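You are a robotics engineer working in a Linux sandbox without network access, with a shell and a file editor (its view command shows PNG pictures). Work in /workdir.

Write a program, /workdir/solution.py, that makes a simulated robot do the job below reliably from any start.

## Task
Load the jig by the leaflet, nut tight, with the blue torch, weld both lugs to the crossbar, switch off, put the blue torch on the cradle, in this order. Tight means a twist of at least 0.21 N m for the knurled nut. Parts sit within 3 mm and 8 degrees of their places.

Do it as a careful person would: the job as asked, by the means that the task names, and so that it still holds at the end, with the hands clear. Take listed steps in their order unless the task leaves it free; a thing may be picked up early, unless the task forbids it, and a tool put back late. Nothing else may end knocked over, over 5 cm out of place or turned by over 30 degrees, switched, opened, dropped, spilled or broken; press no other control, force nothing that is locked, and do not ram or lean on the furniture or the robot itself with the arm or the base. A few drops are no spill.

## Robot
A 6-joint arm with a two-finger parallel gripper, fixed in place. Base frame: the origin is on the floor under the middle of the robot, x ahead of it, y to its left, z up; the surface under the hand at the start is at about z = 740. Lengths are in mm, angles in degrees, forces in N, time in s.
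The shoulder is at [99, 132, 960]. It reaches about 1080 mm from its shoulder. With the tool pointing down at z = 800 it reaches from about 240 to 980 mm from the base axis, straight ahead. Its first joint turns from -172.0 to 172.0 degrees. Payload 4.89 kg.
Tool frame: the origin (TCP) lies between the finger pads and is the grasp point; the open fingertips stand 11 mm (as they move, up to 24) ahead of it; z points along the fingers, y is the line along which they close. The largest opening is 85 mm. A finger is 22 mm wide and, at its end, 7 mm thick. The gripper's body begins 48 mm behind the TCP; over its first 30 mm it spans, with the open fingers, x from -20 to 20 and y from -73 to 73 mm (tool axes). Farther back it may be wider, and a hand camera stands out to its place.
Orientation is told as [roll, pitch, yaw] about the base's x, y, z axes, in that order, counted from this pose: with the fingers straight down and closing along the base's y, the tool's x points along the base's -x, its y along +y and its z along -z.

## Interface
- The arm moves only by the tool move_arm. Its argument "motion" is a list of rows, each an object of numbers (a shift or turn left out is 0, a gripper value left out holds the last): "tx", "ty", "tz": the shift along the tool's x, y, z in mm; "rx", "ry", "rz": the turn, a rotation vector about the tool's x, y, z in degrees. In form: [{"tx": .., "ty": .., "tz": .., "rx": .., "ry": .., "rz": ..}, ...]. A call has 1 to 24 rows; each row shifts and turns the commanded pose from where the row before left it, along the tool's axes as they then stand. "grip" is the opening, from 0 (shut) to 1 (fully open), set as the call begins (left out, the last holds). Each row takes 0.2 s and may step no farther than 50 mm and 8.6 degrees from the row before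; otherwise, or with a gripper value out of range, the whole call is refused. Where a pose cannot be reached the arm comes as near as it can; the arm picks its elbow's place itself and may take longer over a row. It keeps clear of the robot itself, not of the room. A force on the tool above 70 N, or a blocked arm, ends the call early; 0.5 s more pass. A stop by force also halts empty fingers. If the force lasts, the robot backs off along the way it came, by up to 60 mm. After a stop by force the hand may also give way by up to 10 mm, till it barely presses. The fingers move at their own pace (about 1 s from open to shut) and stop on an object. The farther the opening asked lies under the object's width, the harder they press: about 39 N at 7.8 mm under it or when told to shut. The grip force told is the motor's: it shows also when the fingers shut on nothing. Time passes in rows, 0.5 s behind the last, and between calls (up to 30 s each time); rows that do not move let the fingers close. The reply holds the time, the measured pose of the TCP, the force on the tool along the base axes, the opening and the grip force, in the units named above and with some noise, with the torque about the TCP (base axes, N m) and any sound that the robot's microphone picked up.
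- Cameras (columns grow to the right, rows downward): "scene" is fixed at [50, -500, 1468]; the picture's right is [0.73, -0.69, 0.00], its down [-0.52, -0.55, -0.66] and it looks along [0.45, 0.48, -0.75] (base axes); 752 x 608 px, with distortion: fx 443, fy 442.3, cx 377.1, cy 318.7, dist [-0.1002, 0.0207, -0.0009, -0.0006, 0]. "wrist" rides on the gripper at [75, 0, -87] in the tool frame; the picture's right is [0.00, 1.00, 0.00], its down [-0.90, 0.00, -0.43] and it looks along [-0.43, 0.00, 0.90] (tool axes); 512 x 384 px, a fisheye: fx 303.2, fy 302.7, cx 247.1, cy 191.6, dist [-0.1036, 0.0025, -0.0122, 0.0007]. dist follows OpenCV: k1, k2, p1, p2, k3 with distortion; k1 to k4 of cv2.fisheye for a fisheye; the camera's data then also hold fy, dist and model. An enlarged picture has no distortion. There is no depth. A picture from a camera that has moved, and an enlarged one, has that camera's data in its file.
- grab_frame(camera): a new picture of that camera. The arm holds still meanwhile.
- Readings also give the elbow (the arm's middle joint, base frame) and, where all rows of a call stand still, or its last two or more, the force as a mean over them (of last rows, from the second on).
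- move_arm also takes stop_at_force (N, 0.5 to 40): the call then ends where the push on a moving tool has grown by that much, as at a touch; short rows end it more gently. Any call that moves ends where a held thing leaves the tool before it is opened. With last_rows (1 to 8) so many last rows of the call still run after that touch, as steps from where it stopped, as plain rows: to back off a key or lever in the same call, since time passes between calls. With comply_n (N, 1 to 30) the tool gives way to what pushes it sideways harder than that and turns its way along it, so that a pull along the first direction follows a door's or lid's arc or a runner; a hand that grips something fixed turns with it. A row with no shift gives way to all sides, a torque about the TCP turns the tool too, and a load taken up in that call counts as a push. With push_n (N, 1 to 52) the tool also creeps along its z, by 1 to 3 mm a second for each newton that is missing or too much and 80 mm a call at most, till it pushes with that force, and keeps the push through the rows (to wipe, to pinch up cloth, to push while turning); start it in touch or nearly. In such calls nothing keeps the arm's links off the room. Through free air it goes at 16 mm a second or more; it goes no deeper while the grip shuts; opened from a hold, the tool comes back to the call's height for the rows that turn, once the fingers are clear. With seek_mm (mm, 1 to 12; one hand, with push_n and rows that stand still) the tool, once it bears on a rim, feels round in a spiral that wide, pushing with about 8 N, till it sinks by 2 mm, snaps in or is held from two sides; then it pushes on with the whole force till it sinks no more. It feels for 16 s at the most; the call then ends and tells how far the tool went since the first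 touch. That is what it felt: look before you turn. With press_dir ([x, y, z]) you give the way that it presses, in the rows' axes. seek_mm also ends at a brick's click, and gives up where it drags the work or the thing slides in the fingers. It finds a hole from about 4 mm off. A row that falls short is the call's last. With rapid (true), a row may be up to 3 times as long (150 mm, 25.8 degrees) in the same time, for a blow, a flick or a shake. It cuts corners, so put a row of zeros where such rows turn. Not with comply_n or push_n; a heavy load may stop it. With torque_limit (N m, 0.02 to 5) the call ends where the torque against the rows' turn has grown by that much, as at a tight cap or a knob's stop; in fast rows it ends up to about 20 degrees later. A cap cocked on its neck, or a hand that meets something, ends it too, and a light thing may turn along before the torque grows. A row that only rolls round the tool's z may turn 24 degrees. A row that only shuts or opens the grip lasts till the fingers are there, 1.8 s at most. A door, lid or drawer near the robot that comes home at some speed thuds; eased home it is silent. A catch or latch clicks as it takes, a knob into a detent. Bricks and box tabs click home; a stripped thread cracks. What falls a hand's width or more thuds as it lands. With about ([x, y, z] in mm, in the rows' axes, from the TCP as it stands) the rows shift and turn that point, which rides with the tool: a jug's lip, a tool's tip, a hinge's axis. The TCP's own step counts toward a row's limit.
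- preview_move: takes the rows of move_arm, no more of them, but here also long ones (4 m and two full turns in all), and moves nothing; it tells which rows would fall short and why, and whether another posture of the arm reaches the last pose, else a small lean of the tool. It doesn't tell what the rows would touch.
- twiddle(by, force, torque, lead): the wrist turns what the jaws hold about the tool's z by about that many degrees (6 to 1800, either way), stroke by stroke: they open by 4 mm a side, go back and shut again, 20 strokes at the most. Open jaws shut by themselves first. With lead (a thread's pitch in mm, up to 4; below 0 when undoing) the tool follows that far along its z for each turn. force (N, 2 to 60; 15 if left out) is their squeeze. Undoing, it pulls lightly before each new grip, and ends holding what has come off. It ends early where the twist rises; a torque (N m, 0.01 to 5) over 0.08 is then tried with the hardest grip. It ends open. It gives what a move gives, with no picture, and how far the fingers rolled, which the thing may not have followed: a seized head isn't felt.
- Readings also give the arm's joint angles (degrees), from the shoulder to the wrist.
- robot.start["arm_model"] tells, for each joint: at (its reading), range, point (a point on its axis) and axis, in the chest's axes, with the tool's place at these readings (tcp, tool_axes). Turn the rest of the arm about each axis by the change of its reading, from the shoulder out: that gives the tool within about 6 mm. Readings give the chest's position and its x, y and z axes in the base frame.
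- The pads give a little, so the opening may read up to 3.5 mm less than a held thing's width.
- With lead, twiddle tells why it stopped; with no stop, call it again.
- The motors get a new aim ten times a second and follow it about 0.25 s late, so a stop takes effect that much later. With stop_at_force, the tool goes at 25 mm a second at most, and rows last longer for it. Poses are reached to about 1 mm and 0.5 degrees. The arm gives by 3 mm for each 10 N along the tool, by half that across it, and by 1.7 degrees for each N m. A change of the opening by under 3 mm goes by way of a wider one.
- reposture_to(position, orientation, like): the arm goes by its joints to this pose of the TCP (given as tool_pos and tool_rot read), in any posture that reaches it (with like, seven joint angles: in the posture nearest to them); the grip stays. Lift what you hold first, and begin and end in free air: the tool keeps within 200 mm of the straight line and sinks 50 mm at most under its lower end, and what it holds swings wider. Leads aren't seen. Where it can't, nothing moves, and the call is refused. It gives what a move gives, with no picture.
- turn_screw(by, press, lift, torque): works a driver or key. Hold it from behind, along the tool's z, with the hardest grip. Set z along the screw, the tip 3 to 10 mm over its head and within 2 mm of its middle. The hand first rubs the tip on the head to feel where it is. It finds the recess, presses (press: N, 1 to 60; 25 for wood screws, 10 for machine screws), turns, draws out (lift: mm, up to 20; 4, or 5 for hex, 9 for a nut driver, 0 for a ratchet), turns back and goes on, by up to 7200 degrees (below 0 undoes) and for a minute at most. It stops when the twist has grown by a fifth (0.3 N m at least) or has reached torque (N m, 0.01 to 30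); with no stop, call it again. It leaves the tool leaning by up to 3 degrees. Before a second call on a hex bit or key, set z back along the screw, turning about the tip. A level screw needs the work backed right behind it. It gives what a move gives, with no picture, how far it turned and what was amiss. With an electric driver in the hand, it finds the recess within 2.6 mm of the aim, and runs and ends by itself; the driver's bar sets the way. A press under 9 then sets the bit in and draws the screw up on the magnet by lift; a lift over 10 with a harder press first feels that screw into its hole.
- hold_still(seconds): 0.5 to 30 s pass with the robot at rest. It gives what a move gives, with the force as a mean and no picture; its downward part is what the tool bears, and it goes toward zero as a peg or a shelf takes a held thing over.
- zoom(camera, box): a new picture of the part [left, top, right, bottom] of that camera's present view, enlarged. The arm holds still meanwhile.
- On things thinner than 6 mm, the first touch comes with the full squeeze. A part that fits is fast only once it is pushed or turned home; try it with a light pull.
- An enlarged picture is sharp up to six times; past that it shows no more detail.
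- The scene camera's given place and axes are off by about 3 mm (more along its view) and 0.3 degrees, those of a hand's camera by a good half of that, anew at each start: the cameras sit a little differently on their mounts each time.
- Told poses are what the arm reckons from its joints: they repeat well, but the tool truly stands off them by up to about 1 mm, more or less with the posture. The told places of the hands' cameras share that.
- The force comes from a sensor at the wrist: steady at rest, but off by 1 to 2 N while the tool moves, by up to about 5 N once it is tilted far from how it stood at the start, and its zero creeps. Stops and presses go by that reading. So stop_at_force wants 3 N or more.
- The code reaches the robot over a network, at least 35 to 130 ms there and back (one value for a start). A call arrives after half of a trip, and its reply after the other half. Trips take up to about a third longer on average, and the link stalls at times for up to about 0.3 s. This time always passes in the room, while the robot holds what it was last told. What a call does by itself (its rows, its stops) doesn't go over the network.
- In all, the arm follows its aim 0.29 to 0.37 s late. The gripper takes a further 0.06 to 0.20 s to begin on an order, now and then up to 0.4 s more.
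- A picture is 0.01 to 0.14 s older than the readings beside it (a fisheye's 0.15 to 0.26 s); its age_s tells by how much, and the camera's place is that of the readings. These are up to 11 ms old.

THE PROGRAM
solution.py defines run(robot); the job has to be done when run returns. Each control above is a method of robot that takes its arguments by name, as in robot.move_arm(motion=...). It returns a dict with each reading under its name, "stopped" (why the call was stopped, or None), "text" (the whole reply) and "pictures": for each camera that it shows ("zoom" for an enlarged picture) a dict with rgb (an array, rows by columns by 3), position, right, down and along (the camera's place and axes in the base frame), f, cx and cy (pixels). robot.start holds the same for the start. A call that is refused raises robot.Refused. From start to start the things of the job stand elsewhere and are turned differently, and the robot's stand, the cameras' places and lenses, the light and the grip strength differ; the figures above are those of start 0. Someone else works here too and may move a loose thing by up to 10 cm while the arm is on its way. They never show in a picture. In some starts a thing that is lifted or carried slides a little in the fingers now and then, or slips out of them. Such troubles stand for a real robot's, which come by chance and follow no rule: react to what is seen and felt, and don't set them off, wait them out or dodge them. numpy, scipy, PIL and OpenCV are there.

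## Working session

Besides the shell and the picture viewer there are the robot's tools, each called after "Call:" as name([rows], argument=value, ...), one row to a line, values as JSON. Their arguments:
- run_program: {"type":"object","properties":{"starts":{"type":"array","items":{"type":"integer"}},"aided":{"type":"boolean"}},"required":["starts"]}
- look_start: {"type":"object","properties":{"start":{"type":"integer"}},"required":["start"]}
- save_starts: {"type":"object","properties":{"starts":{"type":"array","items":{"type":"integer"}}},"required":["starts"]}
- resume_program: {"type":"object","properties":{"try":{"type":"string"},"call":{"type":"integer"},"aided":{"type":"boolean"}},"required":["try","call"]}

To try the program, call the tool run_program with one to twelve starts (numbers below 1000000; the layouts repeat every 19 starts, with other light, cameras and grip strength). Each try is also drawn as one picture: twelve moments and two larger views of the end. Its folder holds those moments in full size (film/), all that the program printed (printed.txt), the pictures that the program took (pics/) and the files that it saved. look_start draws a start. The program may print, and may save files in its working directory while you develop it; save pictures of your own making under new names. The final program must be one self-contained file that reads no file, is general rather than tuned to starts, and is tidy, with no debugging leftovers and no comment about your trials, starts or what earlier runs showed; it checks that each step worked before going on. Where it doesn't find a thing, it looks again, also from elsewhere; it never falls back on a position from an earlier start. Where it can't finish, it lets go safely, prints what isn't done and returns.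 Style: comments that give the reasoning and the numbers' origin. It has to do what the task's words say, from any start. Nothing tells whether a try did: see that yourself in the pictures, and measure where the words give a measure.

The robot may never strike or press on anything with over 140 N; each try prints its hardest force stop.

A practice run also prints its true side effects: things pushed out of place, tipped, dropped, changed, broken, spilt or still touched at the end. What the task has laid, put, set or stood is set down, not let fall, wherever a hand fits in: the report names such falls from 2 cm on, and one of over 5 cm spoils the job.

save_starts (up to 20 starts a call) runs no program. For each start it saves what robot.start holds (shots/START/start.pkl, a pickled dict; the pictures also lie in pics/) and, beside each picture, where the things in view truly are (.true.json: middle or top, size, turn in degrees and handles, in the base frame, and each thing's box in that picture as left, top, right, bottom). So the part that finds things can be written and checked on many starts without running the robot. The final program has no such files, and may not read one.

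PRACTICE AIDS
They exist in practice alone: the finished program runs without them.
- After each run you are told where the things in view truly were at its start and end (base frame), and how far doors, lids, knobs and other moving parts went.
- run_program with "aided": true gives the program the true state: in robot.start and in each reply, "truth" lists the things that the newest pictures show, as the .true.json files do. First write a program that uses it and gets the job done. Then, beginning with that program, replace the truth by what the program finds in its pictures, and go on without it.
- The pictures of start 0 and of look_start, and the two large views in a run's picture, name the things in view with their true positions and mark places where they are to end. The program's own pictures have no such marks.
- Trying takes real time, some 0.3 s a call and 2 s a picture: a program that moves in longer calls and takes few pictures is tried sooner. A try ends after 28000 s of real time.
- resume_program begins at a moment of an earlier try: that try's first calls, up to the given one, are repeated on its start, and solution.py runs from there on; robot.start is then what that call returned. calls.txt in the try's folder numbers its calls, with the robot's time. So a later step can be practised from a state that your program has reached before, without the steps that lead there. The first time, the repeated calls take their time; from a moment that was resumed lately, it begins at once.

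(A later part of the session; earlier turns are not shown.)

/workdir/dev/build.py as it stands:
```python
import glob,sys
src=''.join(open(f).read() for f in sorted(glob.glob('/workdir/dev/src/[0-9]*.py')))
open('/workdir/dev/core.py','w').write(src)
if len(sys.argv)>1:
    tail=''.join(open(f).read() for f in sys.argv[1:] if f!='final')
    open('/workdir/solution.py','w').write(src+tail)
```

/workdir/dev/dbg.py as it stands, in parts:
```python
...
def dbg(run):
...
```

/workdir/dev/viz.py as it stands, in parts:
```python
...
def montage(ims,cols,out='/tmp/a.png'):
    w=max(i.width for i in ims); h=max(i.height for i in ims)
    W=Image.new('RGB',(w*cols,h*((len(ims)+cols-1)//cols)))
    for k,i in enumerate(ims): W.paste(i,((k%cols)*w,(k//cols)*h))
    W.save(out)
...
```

```bash
cd /workdir && for s in 23 28 41; do echo "=== $s"; grep -v '^  #' runs/019_start$s/log.txt | awk '/== try_step crossbar/{f=1} f' | cut -c1-260 | head -70; done
```

```text
=== 23
[220 t490] == try_step crossbar
[224 t495] exam crossbar [41.7 145.4  3.1] tilt 0 0.84
[224 t495] plan crossbar c0.6 lean 9>9 op56 [-24.9  0.0 26.3] to [-0.0 0.3 26.0]
[233 t513] DROP crossbar row 3/4 [35.8 36.8 136.0]
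[235 t516] Once more: the crossbar slipped out of the fingers
[255 t541] novel [30 -8] [40 42] [-66 -46] [78 56] [124 34] [398 212]
[259 t549] exam crossbar [-56.8 -21.2 114.3] tilt 90 0.56
[259 t549] survey 11 spa[-127 -309  -7] spa[70 -177  -7] str[83 260  7] lug[-43 -427  4] lug[-45 -347  6] nut[140 447 -9] cro[-57 -21 114]/89
[263 t583] exam crossbar [25.2 14.1 24.7] tilt 0 0.54
[263 t583] plan crossbar c0.7 lean 0>0 op56 [42.0 0.0 26.7] to [-0.0 0.3 26.0]
[273 t630] hand crossbar [0.9 -0.3 0.4] [-0.1 0.1 -0.1] 0.40
[280 t639] hand crossbar [0.1 -0.1 0.2] [-0.0 0.1 -0.0] 0.39
[324 t685] Once more: the crossbar won't go to its place
[335 t706] exam crossbar [-18.8 150.0  3.1] tilt 90 0.58
[339 t740] exam crossbar [-18.3 149.9  3.1] tilt 90 0.57
[339 t740] drag crossbar ('[-18.3 153.9 47.3]', '[-21.2 21.2  0.0]')
[349 t787] exam crossbar [-30.8 164.2  3.1] tilt 90 0.61
[353 t819] exam crossbar [-30.8 164.2  3.1] tilt 90 0.61
[353 t819] drag crossbar ('[-30.7 168.2 47.3]', '[-7.7 -29.0  0.0]')
[363 t866] exam crossbar [-35.6 143.2  3.1] tilt 90 0.62
[367 t898] exam crossbar [-35.5 143.4  3.1] tilt 90 0.63
[367 t898] drag crossbar ('[-35.9 147.4 47.3]', '[29.0 -7.7 -0.0]')
[377 t945] exam crossbar [-12.0 138.1  3.1] tilt 90 0.62
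[381 t978] exam crossbar [-11.7 137.9  3.1] tilt 90 0.63
[381 t978] drag crossbar ('[-12.1 141.9 47.3]', '[-21.2 21.2  0.0]')
[391 t1025] exam crossbar [-23.6 152.7  3.1] tilt 90 0.64
[395 t1058] exam crossbar [-23.8 152.9  3.1] tilt 90 0.62
[395 t1058] drag crossbar ('[-24.2 156.9 47.3]', '[-21.2 -21.2  0.0]')
[405 t1104] exam crossbar [-36.5 139.0  3.1] tilt 90 0.61
[409 t1137] exam crossbar [-36.4 139.2  3.1] tilt 90 0.64
[409 t1137] drag crossbar ('[-36.8 143.2 47.3]', '[-21.2 21.2  0.0]')
[419 t1184] exam crossbar [-49.7 154.2  3.1] tilt 90 0.62
[423 t1217] exam crossbar [-48.6 154.7  3.1] tilt 90 0.63
[423 t1217] drag crossbar ('[-48.9 158.7 47.3]', '[21.2 -21.2 -0.0]')
[433 t1263] exam crossbar [-31.8 139.8  3.1] tilt 90 0.64
[437 t1297] exam crossbar [-32.1 139.7  3.1] tilt 90 0.62
[437 t1297] drag crossbar ('[-32.4 143.7 47.3]', '[-21.2 21.2  0.0]')
[447 t1343] exam crossbar [-43.8 154.8  3.1] tilt 90 0.63
[451 t1372] exam crossbar [-43.7 154.9  3.1] tilt 90 0.60
[451 t1372] drag crossbar ('[-44.0 158.9 47.3]', '[-7.7 -29.0  0.0]')
[461 t1418] exam crossbar [6.1 141.0  3.1] tilt 90 0.62
[465 t1452] exam crossbar [5.5 141.3  3.1] tilt 90 0.60
[465 t1452] drag crossbar ('[4.8 145.2 47.3]', '[29.0 7.8 -0.0]')
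[470 t1493] Can't load a crossbar: it went wrong too often.
[470 t1493] == try_empty_hand 
[470 t1493] == withdraw 
[472 t1498] Not done: load a crossbar, load a spacer, load a spacer, load a lug, load a lug, load a strap, load a nut, tighten the nut, weld the first lug, weld the second lug, switch off, put the torch on the cradle.
[472 t1498] cpu 850
=== 28
[227 t540] == try_step crossbar
[231 t545] exam crossbar [0.6 160.2  3.7] tilt 0 0.69
[231 t545] plan crossbar c0.6 lean 10>10 op56 [24.9 -0.0 26.3] to [0.0 0.3 26.0]
[240 t593] DROP crossbar row 4/5 [-24.3 32.1 136.2]
[242 t595] Once more: the crossbar slipped out of the fingers
[262 t620] novel [-2 0] [38 -4] [-42  4] [-126  10] [98 46] [-78 52]
[266 t628] exam crossbar [-12.3 28.5 21.0] tilt 90 0.35
[270 t662] exam crossbar [24.4 28.0 22.8] tilt 88 0.34
[274 t693] exam crossbar [-14.4 29.0 21.5] tilt 14 0.30
[278 t728] exam crossbar [-152.1  20.6  5.9] tilt 85 0.51
[282 t762] exam crossbar [4.8 15.0 74.4] tilt 21 0.55
[282 t762] survey 11 spa[-65 -468  -6] nut[189 236 -5]/19 spa[133 -164  -8] lug[47 -398  7] lug[20 -474  5] str[49 276  7] cro[5 15 74]/21
[286 t794] exam crossbar [-0.3 13.7 77.5] tilt 21 0.52
[286 t794] plan crossbar c2.3 lean 23>10 op56 [24.9 -0.0 26.3] to [0.0 0.3 26.0]
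[294 t836] hand crossbar [0.4 0.1 2.8] [0.0 1.0 -0.1] 0.49
[301 t845] hand crossbar [0.0 -0.0 -0.1] [0.0 0.1 -0.0] 0.53
[345 t893] Once more: the crossbar won't go to its place
[356 t914] exam crossbar [-21.0 -151.0  3.7] tilt 90 0.58
[360 t946] exam crossbar [-21.2 -151.1  3.7] tilt 90 0.57
[360 t946] drag crossbar ('[-21.2 -147.1  47.9]', '[-7.7 29.0 0.0]')
[370 t994] exam crossbar [-25.5 -127.5  3.7] tilt 90 0.50
[374 t1026] exam crossbar [-25.1 -127.6  3.7] tilt 90 0.51
[374 t1026] drag crossbar ('[-24.8 -123.6  47.9]', '[-7.8 -29.0 -0.0]')
[384 t1074] exam crossbar [-29.3 -149.6  3.7] tilt 90 0.46
[388 t1106] exam crossbar [-29.5 -149.9  3.7] tilt 90 0.50
[388 t1106] drag crossbar ('[-29.2 -145.9  47.9]', '[7.7 -29.0 -0.0]')
[398 t1151] exam crossbar [-20.9 -173.4  3.7] tilt 0 0.46
[398 t1151] plan crossbar c0.5 lean 10>10 op56 [24.9 -0.0 26.3] to [0.0 0.3 26.0]
[406 t1194] Once more: the crossbar slipped out of the fingers
[427 t1219] novel [-124 -198] [54 -200] [-146 -164] [14 -198] [-26 -202] [-110 -146]
[431 t1226] exam crossbar [-28.3 -173.7  3.7] tilt 0 0.58
[431 t1226] survey 11 nut[188 236 -6]/11 spa[-65 -468  -6] spa[133 -164  -8] lug[47 -397  8] str[49 276  6] lug[20 -474  6] cro[-28 -174  4]
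[435 t1260] exam crossbar [-31.1 -174.9  6.1] tilt 83 0.53
[439 t1293] exam crossbar [-31.4 -175.3  5.8] tilt 83 0.54
[439 t1293] drag crossbar ('[-31.1 -171.3  51.3]', '[7.8 29.0 0.0]')
[449 t1339] exam crossbar [-20.7 -151.5  3.7] tilt 90 0.47
[453 t1370] exam crossbar [-20.9 -151.6  3.7] tilt 90 0.53
[453 t1370] drag crossbar ('[-20.2 -147.7  47.9]', '[-7.8 -29.0 -0.0]')
[463 t1414] exam crossbar [-26.0 -174.9  3.7] tilt 0 0.47
[463 t1414] plan crossbar c0.5 lean 10>10 op56 [24.9 -0.0 26.3] to [0.0 0.3 26.0]
[471 t1455] Once more: the crossbar slipped out of the fingers
[492 t1480] novel [54 -204] [-116 -196] [14 -202] [-36 -204] [-76 -194] [-114 -150]
[496 t1487] exam crossbar [-28.5 -176.8  3.7] tilt 90 0.61
[496 t1487] survey 11 spa[-65 -468  -6] spa[133 -164  -8] nut[189 236 -6]/20 lug[47 -397  7] lug[20 -474  6] str[49 276  7] cro[-28 -177  4]/89
[500 t1516] exam crossbar [-27.6 -176.3  3.7] tilt 90 0.54
[504 t1550] exam crossbar [-27.3 -176.3  3.7] tilt 90 0.55
[504 t1550] drag crossbar ('[-27.0 -172.3  47.9]', '[21.2 -21.2 -0.0]')
[514 t1595] exam crossbar [-7.8 -194.4  3.7] tilt 90 0.46
[518 t1628] exam crossbar [-7.8 -193.0  3.7] tilt 0 0.44
[518 t1628] Once more: the crossbar isn't where it was seen
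[538 t1680] novel [42 -218] [-92 -210] [-6 -216] [-46 -214] [82 -220] [-132 -208]
[542 t1686] exam crossbar [-8.4 -194.5  3.7] tilt 90 0.62
[546 t1716] exam crossbar [-8.7 -195.2  3.7] tilt 90 0.65
[550 t1747] exam crossbar [-7.3 -195.2  3.7] tilt 90 0.62
[554 t1778] exam crossbar [-7.9 -195.1  3.7] tilt 90 0.62
[558 t1811] exam crossbar [-7.5 -194.7  3.7] tilt 0 0.55
[558 t1811] survey 11 spa[-65 -468  -6] nut[187 236 -6]/12 spa[133 -165  -9] lug[47 -398  8] lug[20 -474  6] str[48 277  7]
[578 t1864] survey 11 spa[-65 -468  -7] spa[132 -164  -8] lug[20 -474  6] lug[48 -397  8] str[49 276  7] nut[190 238 -6]/28
[598 t1894] survey 11 spa[133 -164  -8] spa[-65 -469  -7] lug[21 -473  7] lug[47 -398  8] nut[188 238 -6]/19 str[48 276  8]
[618 t1922] survey 11 spa[133 -164  -8] spa[-65 -469  -7] lug[47 -398  8] nut[188 236 -8]/10 str[48 277  7] lug[21 -472  7] cro[-8 -195  3]
[622 t1931] exam crossbar [-7.7 -194.2  3.7] tilt 90 0.54
[626 t1964] exam crossbar [-7.8 -194.4  3.7] tilt 90 0.55
[626 t1964] drag crossbar ('[-7.6 -190.4  47.9]', '[7.8 29.0 0.0]')
[631 t2005] Can't load a crossbar: it went wrong too often.
[631 t2005] == try_empty_hand 
[631 t2005] == withdraw 
[633 t2009] Not done: load a crossbar, load a spacer, load a spacer, load a lug, load a lug, load a strap, load a nut, tighten the nut, weld the first lug, weld the second lug, switch off, put the torch on the cradle.
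[633 t2009] cpu 1201
=== 41
[202 t408] == try_step crossbar
[206 t414] exam crossbar [-43.2 141.2  4.0] tilt 0 0.90
[206 t414] plan crossbar c0.6 lean 10>10 op56 [24.9 -0.0 26.3] to [0.0 0.3 26.0]
[215 t432] DROP crossbar row 3/4 [-36.5 35.3 134.4]
[217 t435] Once more: the crossbar slipped out of the fingers
[237 t460] novel [-132  38] [-90 58] [66 -44] [14 -32] [-52 44] [-130  78]
[241 t469] exam crossbar [-152.0  3.7  3.9] tilt 90 0.55
[241 t469] survey 11 spa[-106 -106  -7] spa[-110 -356  -1]/30 str[113 258  7] lug[-67 -389  6] nut[193 306 -9] lug[-34 -315  6] cro[-152  4  4]/89
[245 t503] exam crossbar [-154.4  9.9  6.2] tilt 80 0.60
[249 t536] exam crossbar [-154.9  10.0  9.3] tilt 80 0.57
[249 t536] drag crossbar ('[-158.9  9.9  56.1]', '[-29.0  7.7  0.0]')
[259 t585] exam crossbar [-151.4  38.0  10.6] tilt 35 0.26
[259 t585] Once more: the crossbar isn't where it was seen
[279 t640] novel [-132  38] [-88 58] [64 -42] [16 -34] [-50 44] [-130  78]
[283 t649] exam crossbar [-152.1  3.1  3.9] tilt 90 0.54
[283 t649] survey 11 spa[-106 -106  -7] spa[-110 -356  -2]/30 str[113 258  7] lug[-67 -389  6] nut[193 306 -8] lug[-33 -315  6] cro[-152  3  4]/89
[287 t683] exam crossbar [-154.7  9.0  8.6] tilt 80 0.56
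[291 t714] exam crossbar [-154.2  10.5  5.8] tilt 80 0.59
[291 t714] drag crossbar ('[-158.1  10.5  52.8]', '[-29.0 -7.8  0.0]')
[301 t763] exam crossbar [-158.3 -16.3  10.7] tilt 74 0.60
[305 t796] exam crossbar [-156.1  14.7  10.1] tilt 82 0.55
[305 t796] drag crossbar ('[-160.0  14.6  56.6]', '[-29.0 -7.8  0.0]')
[315 t844] exam crossbar [-156.3  -6.2  9.1] tilt 20 0.27
[315 t844] Once more: the crossbar isn't where it was seen
[335 t898] novel [-134  38] [-88 58] [64 -42] [16 -34] [-50 44] [-130  78]
[339 t906] exam crossbar [-152.3  3.5  3.9] tilt 90 0.56
[339 t906] survey 11 spa[-106 -106  -7] spa[-110 -356  -1]/30 lug[-67 -389  7] str[113 258  7] lug[-34 -315  6] nut[192 306 -8] cro[-152  4  4]/89
[343 t941] exam crossbar [-154.4  9.6  7.0] tilt 80 0.56
[347 t974] exam crossbar [-154.3  8.9  6.5] tilt 78 0.59
[347 t974] drag crossbar ('[-158.2  8.9  53.0]', '[-29.0  7.7  0.0]')
[357 t1023] exam crossbar [-158.1 -14.9  10.3] tilt 75 0.56
[361 t1056] exam crossbar [-156.2  14.6  9.8] tilt 83 0.56
[361 t1056] drag crossbar ('[-160.2  14.6  56.5]', '[-29.0 -7.8  0.0]')
[371 t1104] exam crossbar [-151.7  -5.6  12.5] tilt 34 0.30
[371 t1104] Once more: the crossbar isn't where it was seen
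[391 t1158] novel [-134  38] [-88 58] [66 -42] [14 -32] [-50 44] [-130  78]
[395 t1166] exam crossbar [-152.2  14.4  3.9] tilt 90 0.52
[399 t1199] exam crossbar [-28.3  9.9 26.6] tilt 9 0.54
[399 t1199] survey 11 spa[-106 -106  -6] spa[-111 -356  -2]/30 str[113 258  7] lug[-67 -389  7] lug[-34 -315  6] nut[193 306 -8] cro[-28 10 27]/9
[403 t1233] exam crossbar [-26.0 12.7 23.1] tilt 90 0.66
[407 t1266] exam crossbar [-26.9 12.0 25.9] tilt 90 0.72
[407 t1266] drag crossbar ('[-28.4  8.3 70.1]', '[-21.3 21.2  0.0]')
[417 t1312] exam crossbar [-30.5 17.2 23.5] tilt 90 0.61
[421 t1345] exam crossbar [-30.1 16.7 28.0] tilt 87 0.65
[421 t1345] drag crossbar ('[-31.6 13.0 75.2]', '[-29.0  7.7  0.0]')
[431 t1390] exam crossbar [-57.4 23.1 25.9] tilt 78 0.66
[435 t1424] exam crossbar [-57.1 21.2 23.5] tilt 76 0.67
[435 t1424] drag crossbar ('[-58.5 17.5 72.8]', '[-21.3 21.2  0.0]')
[440 t1463] Can't load a crossbar: it went wrong too often.
[440 t1463] == try_empty_hand 
[440 t1463] == withdraw 
[442 t1467] Not done: load a crossbar, load a spacer, load a spacer, load a lug, load a lug, load a strap, load a nut, tighten the nut, weld the first lug, weld the second lug, switch off, put the torch on the cradle.
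[442 t1467] cpu 847
```

```bash
cd /workdir && cat dev/dbg.py dev/resume.py; cat /tmp/t24.py; ls runs/019_start23
```

```text
import sys; sys.path.insert(0,'/workdir/dev')
from viz import *
import core,pickle,glob
SH={s.name:s for s in vars(core).values() if isinstance(s,Shape)}
def folder(run): return sorted(glob.glob('/workdir/runs/*'+run))[-1]
def zooms(run): return sorted(glob.glob(folder(run)+'/pics/*_zoom.png'),key=lambda f:int(f.split('/')[-1].split('_')[0]))
def things(L): return [(SH[n],Pose(p,R)) for n,p,R in L]
def dbg(run):
    f=folder(run); D=pickle.load(open(f+'/dbg.pkl','rb'))
    if '/010_' in f:
        ns=[int(l.split()[0][1:]) for l in open(f+'/log.txt') if l.strip().endswith('zoom')]
        for e in D['pics']:
            for p in e['pics']: p['n']=ns.index(p['n'])+1
    for e in D['pics']:
        def load(e=e):
            out=[]
            for p in e['pics']:
                fn=zooms(run)[p['n']-1]
                q=Picture(dict(p['lens'],rgb=np.array(Image.open(fn).convert('RGB'))),p['tool'][0],p['op']); q.tool=Pose(*p['tool']); q.camera=Pose(*p['cam']); out.append(q)
            return out
        e['load']=load
    return D
def show(run,ns,size=400,cols=4,marks=True):
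    D=dbg(run); ims=[]
    for e in D['pics']:
        if e['n'] in ns:
            ims+=[overlay(p,[(SH[e['shape']],Pose(*e['pose']))] if marks else [],things(e['others']),size=size,text='%s %d'%(e['tag'],e['n'])) for p in e['load']()]
    return ims
def raw(run,ns,size=400): return [Image.open(zooms(run)[n-1]).convert('RGB').resize((size,size)) for n in ns]
if __name__=='__main__':
    montage(show(sys.argv[1],list(map(int,sys.argv[2:]))),4)
"""python3 dev/resume.py RUN CALL test.py : builds solution.py that resumes with the state saved at that call; test.py defines test(job)"""
import sys,pickle,glob,base64,subprocess,zlib
run,call,test=sys.argv[1],int(sys.argv[2]),sys.argv[3]
f=sorted(glob.glob('/workdir/runs/*'+run))[-1]
S=pickle.load(open(f+'/dbg.pkl','rb'))['states']
print('states at',sorted(S))
st=S[call]
code='''
import base64,zlib
ST=pickle.loads(zlib.decompress(base64.b64decode(%r)))
SH={s.name:s for s in list(globals().values()) if isinstance(s,Shape)}
def things(L): return [(SH[n],Pose(p,R)) for n,p,R in L]
def main(robot):
    robot.start=dict(robot.start,pictures={'wrist':dict(ST['lens'],rgb=np.zeros((384,512,3),np.uint8))})
    j=Welder(robot)
    j.jig,j.arm.mount,j.fixed,j.loose,j.vacated,j.live=Pose(*ST['jig']),Pose(*ST['mount']),things(ST['fixed']),things(ST['loose']),things(ST.get('vacated',[])),ST['live']
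    j.home=ST['home'] and Pose(*ST['home']); j.held=ST['held'] and (SH[ST['held'][0]],Pose(*ST['held'][1:]))
    test(j)
'''%base64.b64encode(zlib.compress(pickle.dumps(st))).decode()
open('/tmp/_res.py','w').write(code)
subprocess.run(['python3','/workdir/dev/build.py','/workdir/dev/tail.py','/tmp/_res.py',test])
import sys; sys.path.insert(0,'/workdir/dev')
from dbg import *
ims=[]
for a in sys.argv[1:]:
    r,n=a.split(':'); ims+=show(r if '_' in r else '014_start'+r,[int(n)],size=380)
montage(ims,4)
calls.txt
dbg.pkl
film
film.png
log.txt
pics
printed.txt
solution.py
```

```bash
cd /workdir && OMP_NUM_THREADS=1 python3 /tmp/t24.py 019_start23:259 019_start23:263 019_start23:335 019_start28:286 019_start41:241 019_start41:407
```

```text
(no output)
```

View /tmp/a.png

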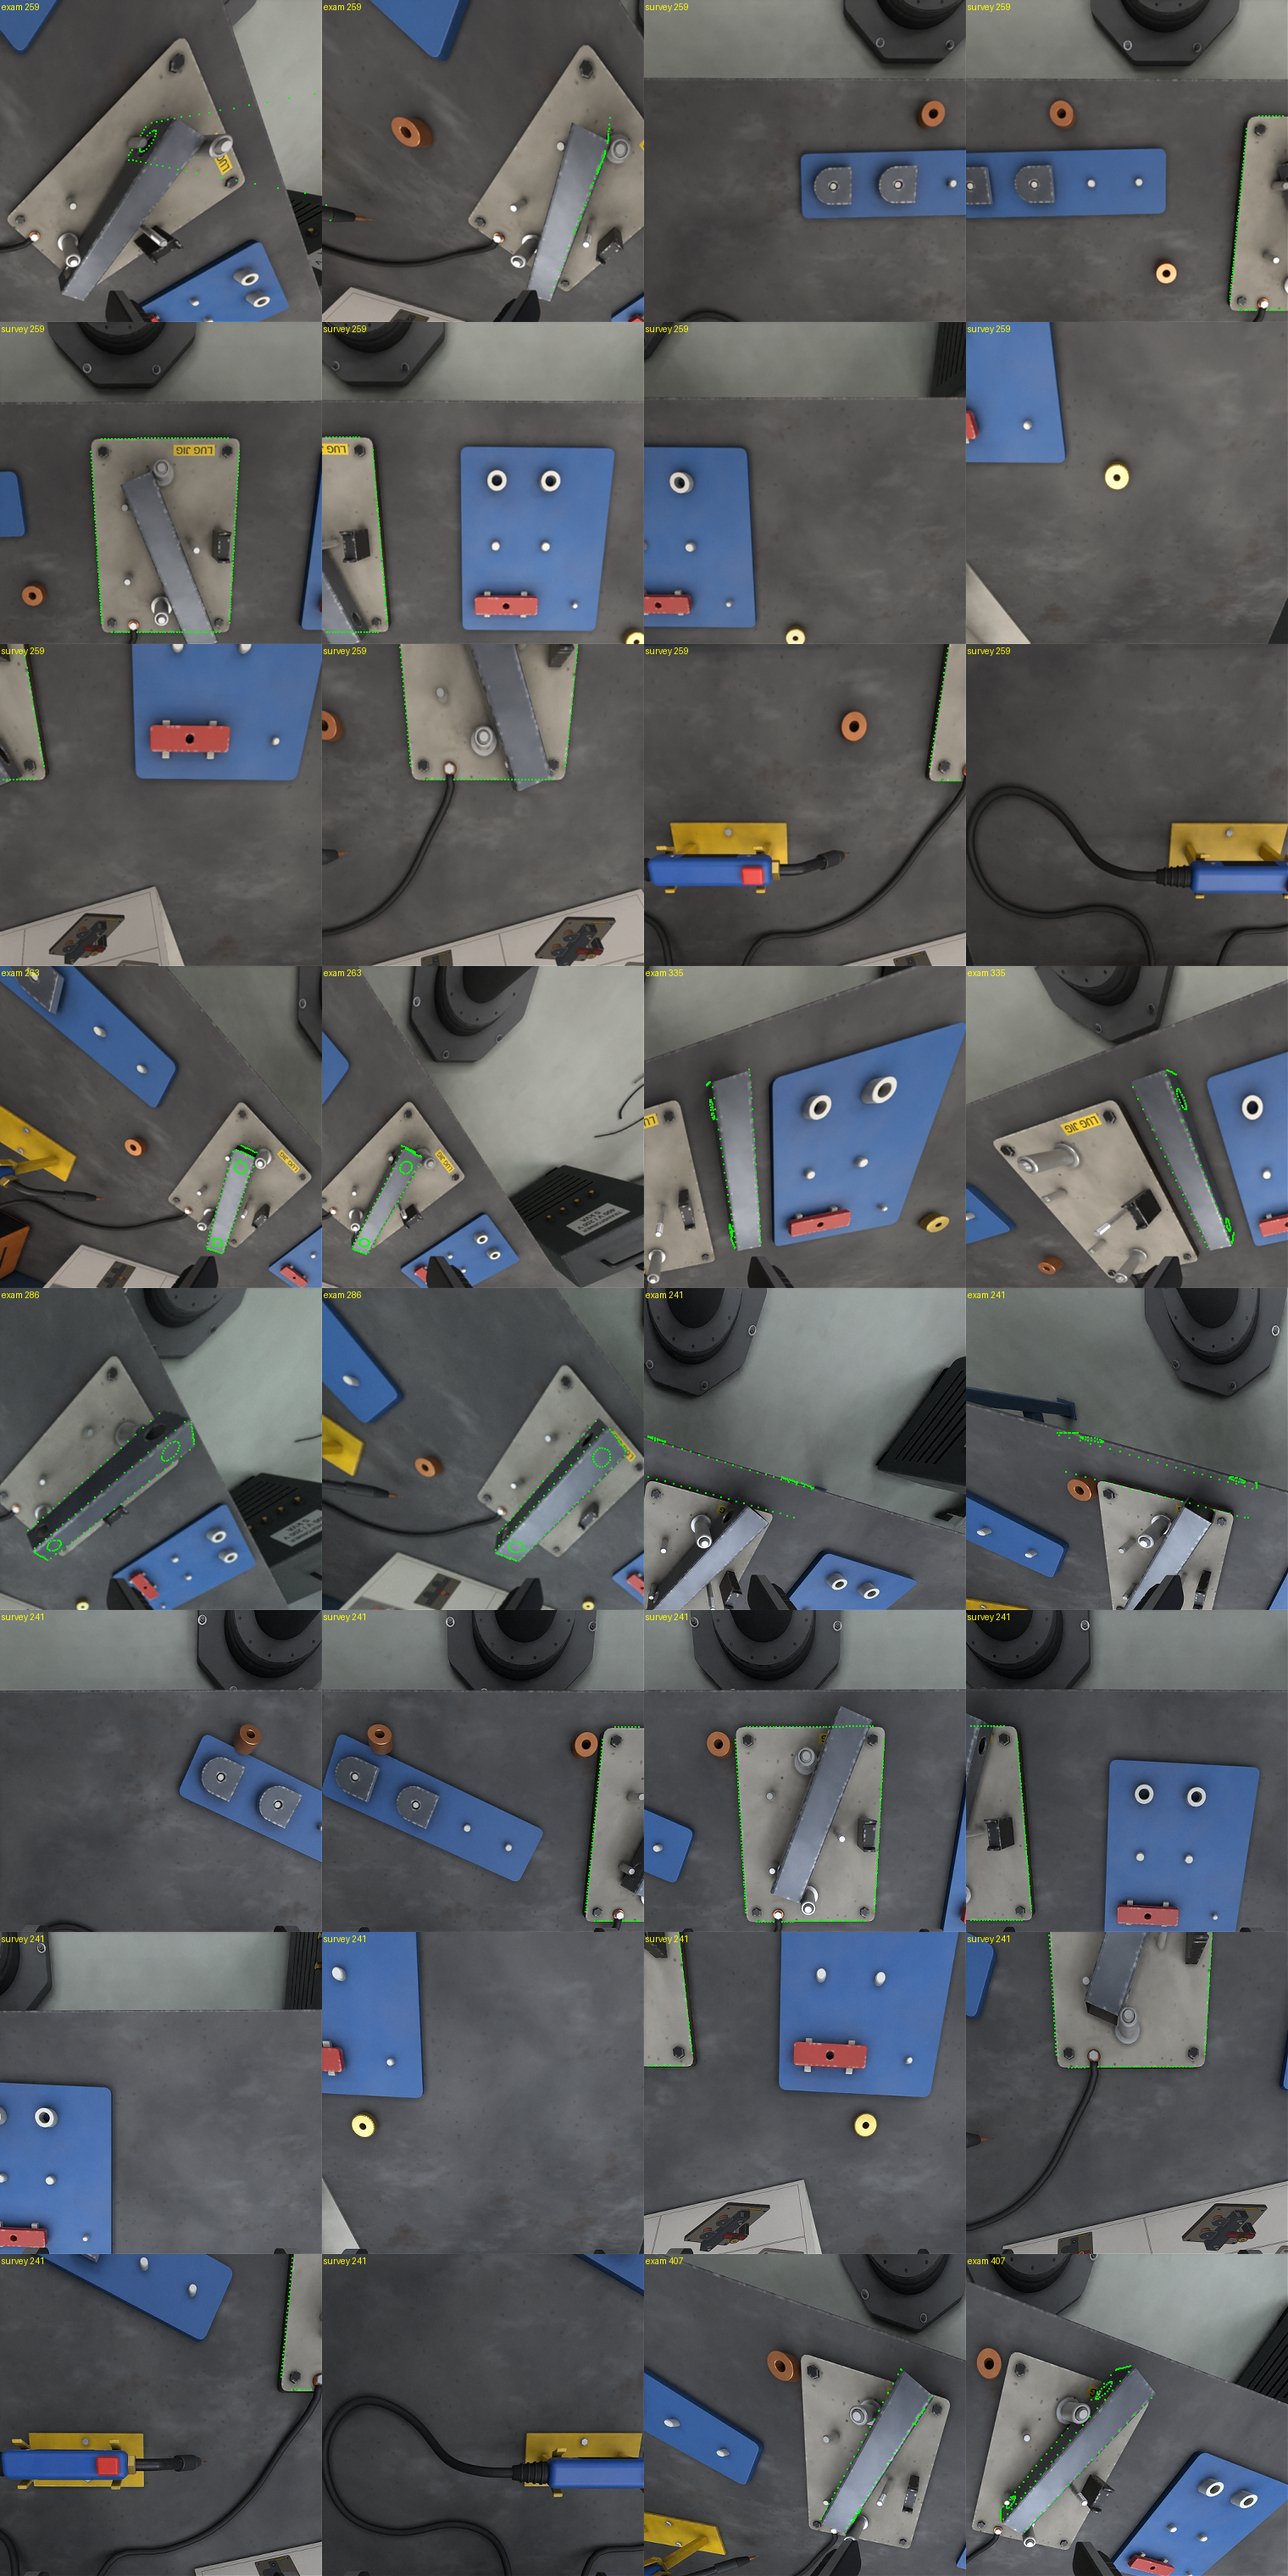

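```bash
cd /workdir && grep -n -A12 '^\[398 t1151\] plan' runs/019_start28/log.txt | cut -c1-250; echo; grep -v '^  #' runs/019_start32/log.txt | sed -n 5,32p | cut -c1-250; echo; grep -v '^  #' runs/019_start30/log.txt | awk '/== try_step crossbar/{f=1} f' | head -16| cut -c1-200
```

```text
467:[398 t1151] plan crossbar c0.5 lean 10>10 op56 [24.9 -0.0 26.3] to [0.0 0.3 26.0]
468-  #399 t1181 move 5 {'grip': 0.66} J[-45.9 -170.7 110.4] rot[0.0 -10.0 -49.3] F[1.2 -0.4 -0.1] T[0.07, 0.15, -0.04] op56.1 g0  
469-  #400 t1184 move 8 {'stop_at_force': 6} J[-45.8 -172.1  54.8] rot[0.0 -10.0 -49.4] F[1.1 -0.1 -0.7] T[0.02, 0.13, -0.04] op56.1 g0  
470-  #401 zoom z117
471-  #402 t1185 move 1  J[-45.6 -171.2  54.7] rot[0.0 -10.0 -49.4] F[1.1 0.3 -0.1] T[-0.04, 0.14, -0.05] op56.1 g0  
472-  #403 t1187 move 7 {'stop_at_force': 6} J[-46.1 -171.1  29.5] rot[0.0 -10.5 -49.4] F[0.8 -0.2 -0.4] T[0.01, 0.1, -0.01] op56.1 g0  
473-  #404 t1189 move 1 {'grip': 0.0} J[-46.1 -171.1  29.4] rot[0.0 -10.5 -49.7] F[0.4 0.1 -0.4] T[0.06, 0.11, -0.07] op40.0 g22  
474-  #405 t1191 move 7 {'stop_at_force': 15} J[-46.3 -171.7  54.3] rot[0.0 -10.1 -49.1] F[1.2 0.1 -5.8] T[0.07, 0.23, -0.05] op40.0 g22  
475-  #406 t1194 move 9 {'stop_at_force': 15} J[-45.5 -171.3  90.4] rot[0.0 -9.9 -49.1] F[1.2 0.1 0.1] T[-0.03, 0.18, -0.05] op0.0 g18 stopped in row 5: the held thing left the tool; the commanded pose is now the measured one 
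476-[406 t1194] Once more: the crossbar slipped out of the fingers
477-  #407 t1195 move 3 {'stop_at_force': 15} J[-45.6 -171.2 114.6] rot[0.0 -9.9 -49.1] F[0.5 0.3 -0.8] T[-0.04, 0.06, -0.06] op0.0 g18  
478-  #408 t1198 move 11 {'grip': 1.0} J[16.0 -459.8 314.4] rot[-0.1 10.1 -45.0] F[0.7 0.9 0.6] T[-0.12, 0.09, 0.01] op85.2 g0  
479-  #409 zoom z118

[32 t72] exam pin [2.6 -31.8 36.8] tilt 0 0.83
[32 t72] plan pin c0.0 lean 0>0 op28 [0.0 0.0 29.5] to [-85.0 -0.0 23.0]
[41 t89] DROP pin row 1/4 [-19.3 -23.4 156.9]
[43 t92] Once more: the pin slipped out of the fingers
[63 t117] novel [54 -2] [14 -6] [94 2] [40 -40] [68 36]
[67 t126] exam pin [41.2 -6.4 11.3] tilt 99 0.52
[67 t126] survey 7 spa[85 -319  -7] spa[-145 -442  -0]/27 cro[9 156  4] str[103 277  7] nut[184 266 -7] lug[-89 -431  4] lug[-78 -351  5] bus[66 332 21] pin[120 443 21] bus[156 358  9] pin[41 -6 11]/99
[71 t148] exam pin [41.2 -6.5 11.3] tilt 99 0.51
[71 t148] plan pin c3.9 lean 54>44 op28 [-17.3  0.0 22.3] to [-85.0 -0.0 23.0]
[74 t173] Once more: the pin has been moved
[95 t202] novel [54 -2] [14 -6] [94 2] [40 -40] [68 36]
[99 t211] exam pin [41.2 -6.4 11.5] tilt 99 0.52
[99 t211] survey 7 spa[85 -319  -7] spa[-144 -442  -0]/27 cro[10 156  3] str[103 277  7] nut[184 266 -8] lug[-88 -430  4] lug[-78 -351  5] pin[120 443 22] bus[67 333 20] bus[156 359  8] pin[41 -6 11]/99
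[103 t231] exam pin [41.3 -6.2 11.3] tilt 99 0.51
[103 t231] plan pin c3.8 lean 54>44 op28 [-15.9  0.0 12.9] to [-85.0 -0.0 23.0]
[106 t256] Once more: the pin has been moved
[127 t285] novel [54 -2] [14 -6] [94 2] [40 -40] [68 36] [386 -16]
[131 t294] exam pin [41.2 -6.4 11.3] tilt 99 0.51
[135 t312] exam pin [41.4 -6.3 11.3] tilt 99 0.59
[135 t312] survey 7 spa[85 -319  -7] spa[-145 -442  -0]/26 cro[10 156  3] str[103 277  7] nut[185 267 -7] lug[-89 -431  4] lug[-78 -351  6] bus[67 333 20] pin[120 443 21] bus[156 359  9] pin[41 -6 11]/99
[139 t329] exam pin [41.1 -6.4 11.5] tilt 99 0.51
[139 t329] plan pin c3.8 lean 54>44 op28 [-17.3  0.0 22.3] to [-85.0 -0.0 23.0]
[142 t351] Once more: the pin has been moved
[163 t380] novel [54 -2] [14 -6] [90 16] [88 -24] [40 -40]
[167 t388] exam pin [41.2 -6.5 11.6] tilt 99 0.51
[171 t404] exam pin [41.0 -6.3 11.6] tilt 99 0.60
[171 t404] survey 7 spa[85 -319  -8] spa[-145 -442  -0]/26 cro[9 156  4] str[103 277  7] nut[184 266 -7] lug[-89 -431  4] lug[-78 -351  7] bus[66 332 21] pin[120 443 21] bus[156 359  9] pin[41 -6 12]/99
[175 t421] exam pin [41.1 -6.4 12.1] tilt 99 0.50

[226 t481] == try_step crossbar
[230 t486] exam crossbar [-17.7 138.5  4.0] tilt 0 0.94
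[230 t486] plan crossbar c0.6 lean 10>10 op56 [24.9 -0.0 26.3] to [-0.0 0.3 26.0]
[238 t500] DROP crossbar up 45
[240 t503] Once more: the crossbar slipped out of the fingers
[261 t530] novel [98 -0] [370 104] [-82 -8]
[261 t530] survey 11 spa[83 -107  -7] cro[-14 139  4] spa[29 -182  -7] lug[-71 -402  6] str[76 342  8] nut[192 318 -8] lug[-76 -322  5]
[265 t539] exam crossbar [-14.0 138.8  4.0] tilt 0 0.92
[265 t539] plan crossbar c0.6 lean 10>10 op56 [24.9 -0.0 26.3] to [-0.0 0.3 26.0]
[268 t545] Once more: the crossbar has been moved
[289 t574] novel [-54 192] [126 210] [86 218] [46 216] [104 176] [-20 214]
[293 t584] exam crossbar [33.4 194.5  4.0] tilt 0 0.90
[293 t584] survey 11 spa[83 -107  -7] spa[29 -182  -7] lug[-71 -402  6] str[76 342  8] nut[192 318 -8] lug[-76 -322  6] cro[33 195  4]
[297 t618] exam crossbar [33.8 194.9  4.0] tilt 0 0.90
[297 t618] plan crossbar c0.6 lean 10>10 op56 [24.9 -0.0 26.3] to [-0.0 0.3 26.0]
[307 t637] hand crossbar [0.5 -0.1 0.4] [-0.0 0.1 0.1] 0.88
```

```bash
cd /workdir && grep -v '^  #' runs/019_start40/log.txt | sed -n 8,24p | cut -c1-250; for s in 25 27 30 32; do echo "== $s"; grep -v '^  #' runs/019_start$s/log.txt | grep -E 'DROP|drag|novel|exam.*tilt [1-9]' | cut -c1-120; done
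```

```text
[52 t112] seat pin [-0.1 0.7 -0.2] [0.2 -0.1 -0.0] 0.83
[52 t112] == try_step pin
[56 t119] exam pin [-119.5 418.3  32.8] tilt 0 0.90
[56 t119] plan pin c0.0 lean 0>0 op28 [0.0 0.0 29.5] to [85.0 -0.0 23.0]
[64 t133] DROP pin up 37
[66 t135] Once more: the pin slipped out of the fingers
[87 t163] novel [-124 422] [398 -20] [-92 -4] [-122 276]
[91 t175] exam pin [-166.9 404.1  8.6] tilt 60 0.20
[95 t198] exam pin [337.6 -39.1 37.9] tilt 145 0.41
[99 t218] exam pin [-102.7  5.7  38.0] tilt 30 0.24
[103 t236] exam pin [-85.2 289.1 27.3] tilt 0 0.23
[103 t236] survey 8 spa[192 -133  -7] cro[72 184  2] lug[-98 -453  3] str[77 305  7] nut[38 448 -4]/20 spa[-22 -292  5] bus[197 53  8] lug[-70 -377  5] bus[162 406  9]
[123 t284] survey 8 spa[-22 -292  4] lug[-69 -377  5] spa[191 -132  -7] lug[-97 -453  3] str[77 305  8] nut[38 448 -4]/22 cro[72 184  3] bus[196 53  8] bus[162 406  9]
[143 t318] survey 8 spa[191 -132  -6] nut[38 448 -5]/18 cro[72 184  2] str[76 305  7] spa[-22 -292  4] lug[-69 -376  6] bus[196 53  8] lug[-97 -452  5] bus[162 406  8]
[163 t350] survey 8 spa[192 -132  -7] lug[-97 -452  5] spa[-22 -292  4] str[77 305  6] cro[72 183  3] nut[38 448 -5]/19 lug[-69 -377  5] bus[162 406  8] bus[197 53  8]
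[183 t383] survey 8 lug[-97 -453  5] nut[38 448 -6]/20 cro[73 184  2] spa[191 -132  -7] lug[-69 -376  6] str[77 305  8] spa[-22 -292  5] bus[196 53  8] bus[163 406  8] pin[-102 -69  36]
[187 t393] exam pin [-119.3 -63.0  35.8] tilt 17 0.27
== 25
[40 t91] DROP pin up 49
[62 t120] novel [386 -278] [382 -648] [388 -318] [386 -424]
[94 t172] novel [56 46] [78 12] [38 82] [384 -278] [382 -648] [384 -422]
[98 t182] exam pin [59.1 43.0 11.8] tilt 100 0.61
[126 t260] exam pin [58.9 43.4 12.4] tilt 99 0.58
[130 t294] exam pin [59.2 43.3 11.8] tilt 99 0.58
[150 t370] exam pin [177.9 147.6 -4.5] tilt 99 0.72
[184 t454] DROP bush row 3/9 [-20.9 207.6 135.4]
[206 t484] novel [-20 208] [76 -2] [-90 -6] [-60 206]
[267 t589] novel [382 -646] [384 -276] [76 -2] [-88 -8]
[303 t663] DROP crossbar up 61
[325 t694] novel [386 170] [386 94] [386 -312] [386 -424] [76 -2] [372 132]
[362 t770] DROP spacer row 4/6 [2.8 -91.4 114.8]
[384 t799] novel [ 8 -156] [102 -4] [-100 -16] [386 -312] [26 -120] [10 -196]
[445 t912] novel [-34 -454] [386 -282] [102 -4] [-66 -46] [382 -646] [-98 -16]
[486 t996] DROP lug row 5/5 [-45.8 -67.5 112.1]
[509 t1027] novel [-38 -118] [-60 -84] [-78 -120] [-2 -100] [-56 -154] [386 -648]
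[513 t1035] exam lug [-42.5 -114.4  1.7] tilt 5 0.93
[517 t1054] exam lug [-42.4 -114.5  1.3] tilt 4 0.94
[573 t1160] DROP strap up 45
[596 t1193] novel [102 -4] [-76 -52] [14 -54] [386 170] [-20 -28] [-98 -16]
[633 t1273] DROP nut up 54
[656 t1306] novel [110 432] [102 -4] [-76 -50] [-10  6] [62 264] [60 314]
[665 t1330] exam nut [113.0 433.1 -8.5] tilt 180 0.81
[669 t1346] exam nut [112.8 433.1 -8.5] tilt 180 0.81
[669 t1346] drag nut ('[112.8 433.1 23.8]', '[-21.3 21.1  0.0]')
[679 t1380] exam nut [93.2 454.5 -8.5] tilt 180 0.81
[683 t1414] exam nut [93.2 454.7 -8.5] tilt 180 0.82
[705 t1496] exam nut [-21.3 150.1 -1.5] tilt 90 0.73
== 27
[40 t90] DROP pin up 43
[62 t119] novel
[146 t276] DROP bush up 62
[168 t307] novel [386 230] [386 134] [386 188] [-90 -6] [98 0]
[205 t381] DROP crossbar row 3/5 [12.6 69.0 135.7]
[227 t410] novel [194 120] [2 136] [134 122] [42 130] [82 126] [386 230]
[268 t518] DROP spacer row 12/12 [-44.8 -42.9 115.9]
[290 t548] novel [-52 -56] [-16 -38] [102  0] [-74 -22] [66 -18] [-114 -16]
[355 t676] DROP lug up 36
[378 t708] novel [-46 -308] [-24 -274] [102  0] [-84 -294] [-66 -52] [38 -26]
[382 t718] exam lug [-47.8 -285.8  7.4] tilt 19 0.90
[386 t737] exam lug [-47.8 -285.9  7.7] tilt 19 0.88
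[442 t839] DROP strap up 57
[465 t871] novel [102  4] [-76 -50] [22 -28] [-18 -26] [-98 -16] [386 132]
== 30
[65 t133] DROP pin row 3/8 [3.9 182.6 157.2]
[87 t162] novel [2 186] [372 20] [42 184] [-34 168] [370 102] [-16 222]
[127 t235] DROP bush up 34
[150 t264] novel [-104  38] [-144  36] [370 22] [98 2] [-82  4]
[154 t274] exam bush [-116.5  41.6  9.4] tilt 90 0.75
[158 t292] exam bush [-116.3  41.7  8.8] tilt 90 0.75
[162 t326] exam bush [-116.1  41.7  8.9] tilt 90 0.75
[182 t395] exam bush [100.0 -180.1  -6.6] tilt 90 0.83
[238 t500] DROP crossbar up 45
[261 t530] novel [98 -0] [370 104] [-82 -8]
[289 t574] novel [-54 192] [126 210] [86 218] [46 216] [104 176] [-20 214]
[329 t676] DROP spacer up 58
[352 t705] novel [102 -2] [64 -16] [-52 -20] [70 24] [-108 -16] [24 -20]
[356 t714] exam spacer [102.8 -38.8 21.1] tilt 62 0.14
[360 t723] exam spacer [87.9 -28.3 61.7] tilt 90 0.14
[372 t751] exam spacer [-122.8  19.2  29.1] tilt 75 0.18
[433 t871] DROP lug row 4/7 [-58.6 -173.8 112.7]
[455 t899] novel [-62 -184] [-34 -154] [-92 -156] [-60 -224] [-24 -198] [102  2]
[491 t973] drag lug ('[-58.8 -170.2  27.8]', '[7.8 29.0 -0.0]')
[501 t994] exam lug [-51.1 -155.8  -1.2] tilt 21 0.94
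== 32
[41 t89] DROP pin row 1/4 [-19.3 -23.4 156.9]
[63 t117] novel [54 -2] [14 -6] [94 2] [40 -40] [68 36]
[67 t126] exam pin [41.2 -6.4 11.3] tilt 99 0.52
[71 t148] exam pin [41.2 -6.5 11.3] tilt 99 0.51
[95 t202] novel [54 -2] [14 -6] [94 2] [40 -40] [68 36]
[99 t211] exam pin [41.2 -6.4 11.5] tilt 99 0.52
[103 t231] exam pin [41.3 -6.2 11.3] tilt 99 0.51
[127 t285] novel [54 -2] [14 -6] [94 2] [40 -40] [68 36] [386 -16]
[131 t294] exam pin [41.2 -6.4 11.3] tilt 99 0.51
[135 t312] exam pin [41.4 -6.3 11.3] tilt 99 0.59
[139 t329] exam pin [41.1 -6.4 11.5] tilt 99 0.51
[163 t380] novel [54 -2] [14 -6] [90 16] [88 -24] [40 -40]
[167 t388] exam pin [41.2 -6.5 11.6] tilt 99 0.51
[171 t404] exam pin [41.0 -6.3 11.6] tilt 99 0.60
[175 t421] exam pin [41.1 -6.4 12.1] tilt 99 0.50
[279 t640] DROP crossbar up 42
[302 t670] novel [100 -2]
[338 t739] DROP spacer up 60
[361 t768] novel [98 -14] [-102 -12] [58 -20] [-54 -20] [84 24] [96 -320]
[365 t776] exam spacer [107.2 -42.4 26.4] tilt 90 0.17
[369 t786] exam spacer [-121.3  16.6  21.6] tilt 72 0.15
[373 t796] exam spacer [80.4 -30.1 38.1] tilt 90 0.12
[409 t874] exam spacer [-145.0 -441.9  -0.0] tilt 28 0.94
[441 t940] DROP lug up 32
[464 t971] novel [-52 -26] [100 -12] [38 -26] [-104 -12] [-70 -62] [82 24]
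[468 t978] exam lug [-77.3 -342.0  9.8] tilt 26 0.90
[525 t1084] DROP strap row 7/7 [-0.3 38.9 113.1]
[547 t1112] novel [-6 56] [-78 -54] [106 302] [106 252] [-10 16] [-56 -20]
```

```bash
cd /workdir && ls runs/019_start23/pics | sed -n 1,8p; cat dev/viz.py | head -60; cat > /tmp/a1.py <<'E'
import sys; sys.path.insert(0,'/workdir/dev')
from dbg import *
ims=[]
for r,n in (('019_start23',335),('019_start28',398),('019_start32',71)):
    D=dbg(r)
    for e in D['pics']:
        if e['n']==n and e['tag']=='exam':
            for p in e['load'](): ims.append(Image.fromarray(p.rgb).resize((640,640)))
montage(ims,2)
E
OMP_NUM_THREADS=1 python3 /tmp/a1.py
```

```text
000_scene.json
000_scene.png
000_wrist.json
000_wrist.png
003_zoom.json
003_zoom.png
005_zoom.json
005_zoom.png
from core import *
from PIL import Image, ImageDraw
def overlay(pic,items,others=(),crop=None,size=512,text=''):
    """items: list of (shape,pose); crop: (centre point, half mm)"""
    H,W=pic.rgb.shape[:2]; box=(0,0,W,H)
    if crop is not None:
        c=pic.project(crop[0])[0]; h=crop[1]*pic.lens['f']/norm(np.array(crop[0])-pic.camera.p); box=(c[0]-h,c[1]-h,c[0]+h,c[1]+h)
    k=size/(box[2]-box[0]); A=np.array([[k,0,-k*box[0]],[0,k,-k*box[1]]])
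    im=Image.fromarray(cv2.warpAffine(pic.rgb,A,(size,int(k*(box[3]-box[1])+.5)),flags=cv2.INTER_CUBIC)); d=ImageDraw.Draw(im)
    for shape,pose in items:
        s=Sighting(pic,shape,pose,others)
        if len(s.points):
            for u,v in pic.project(pose(s.points))@A[:,:2].T+A[:,2]: d.rectangle([u-.5,v-.5,u+.5,v+.5],fill=(0,255,0))
    d.text((2,2),text,fill='yellow'); return im
def montage(ims,cols,out='/tmp/a.png'):
    w=max(i.width for i in ims); h=max(i.height for i in ims)
    W=Image.new('RGB',(w*cols,h*((len(ims)+cols-1)//cols)))
    for k,i in enumerate(ims): W.paste(i,((k%cols)*w,(k//cols)*h))
    W.save(out)
def rect(pic,pose,hx,hy,z=0,res=.4,grid=10):
    x,y=np.meshgrid(np.arange(-hx,hx+1e-6,res),np.arange(hy,-hy-1e-6,-res)); P=pose(np.c_[x.ravel(),y.ravel(),np.full(x.size,z)])
    uv=pic.project(P).reshape(*x.shape,2).astype(np.float32)
    im=Image.fromarray(cv2.remap(pic.rgb,uv[...,0],uv[...,1],cv2.INTER_CUBIC)); d=ImageDraw.Draw(im)
    if grid:
        for gx in range(-int(hx//grid)*grid,int(hx)+1,grid):
            for gy in range(-int(hy//grid)*grid,int(hy)+1,grid):
                u,v=(gx+hx)/res,(hy-gy)/res; big=gx%(5*grid)==0 and gy%(5*grid)==0
                d.rectangle([u-big,v-big,u+big,v+big],fill=(255,255,0) if gx or gy else (255,0,0))
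    return im
def matched(pic,shape,pose,others=(),box=None,size=600):
    H,W=pic.rgb.shape[:2]; box=box or (0,0,W,H); k=size/(box[3]-box[1]); A=np.array([[k,0,-k*box[0]],[0,k,-k*box[1]]])
    im=Image.fromarray(cv2.warpAffine(pic.rgb,A,(int(k*(box[2]-box[0])),size),flags=cv2.INTER_CUBIC)); d=ImageDraw.Draw(im)
    s=Sighting(pic,shape,pose,others); tol=max(.5,.8*pic.pixel(pose.p)); off,w,_=s.match(pose,2*tol,True); g=np.sqrt(w)*np.clip(2-abs(off)/tol,0,1)
    for (u,v),q in zip(pic.project(pose(s.points))@A[:,:2].T+A[:,2],g): d.ellipse([u-1.2,v-1.2,u+1.2,v+1.2],fill=(0,255,0) if q>.6 else (255,0,255))
    return im
```

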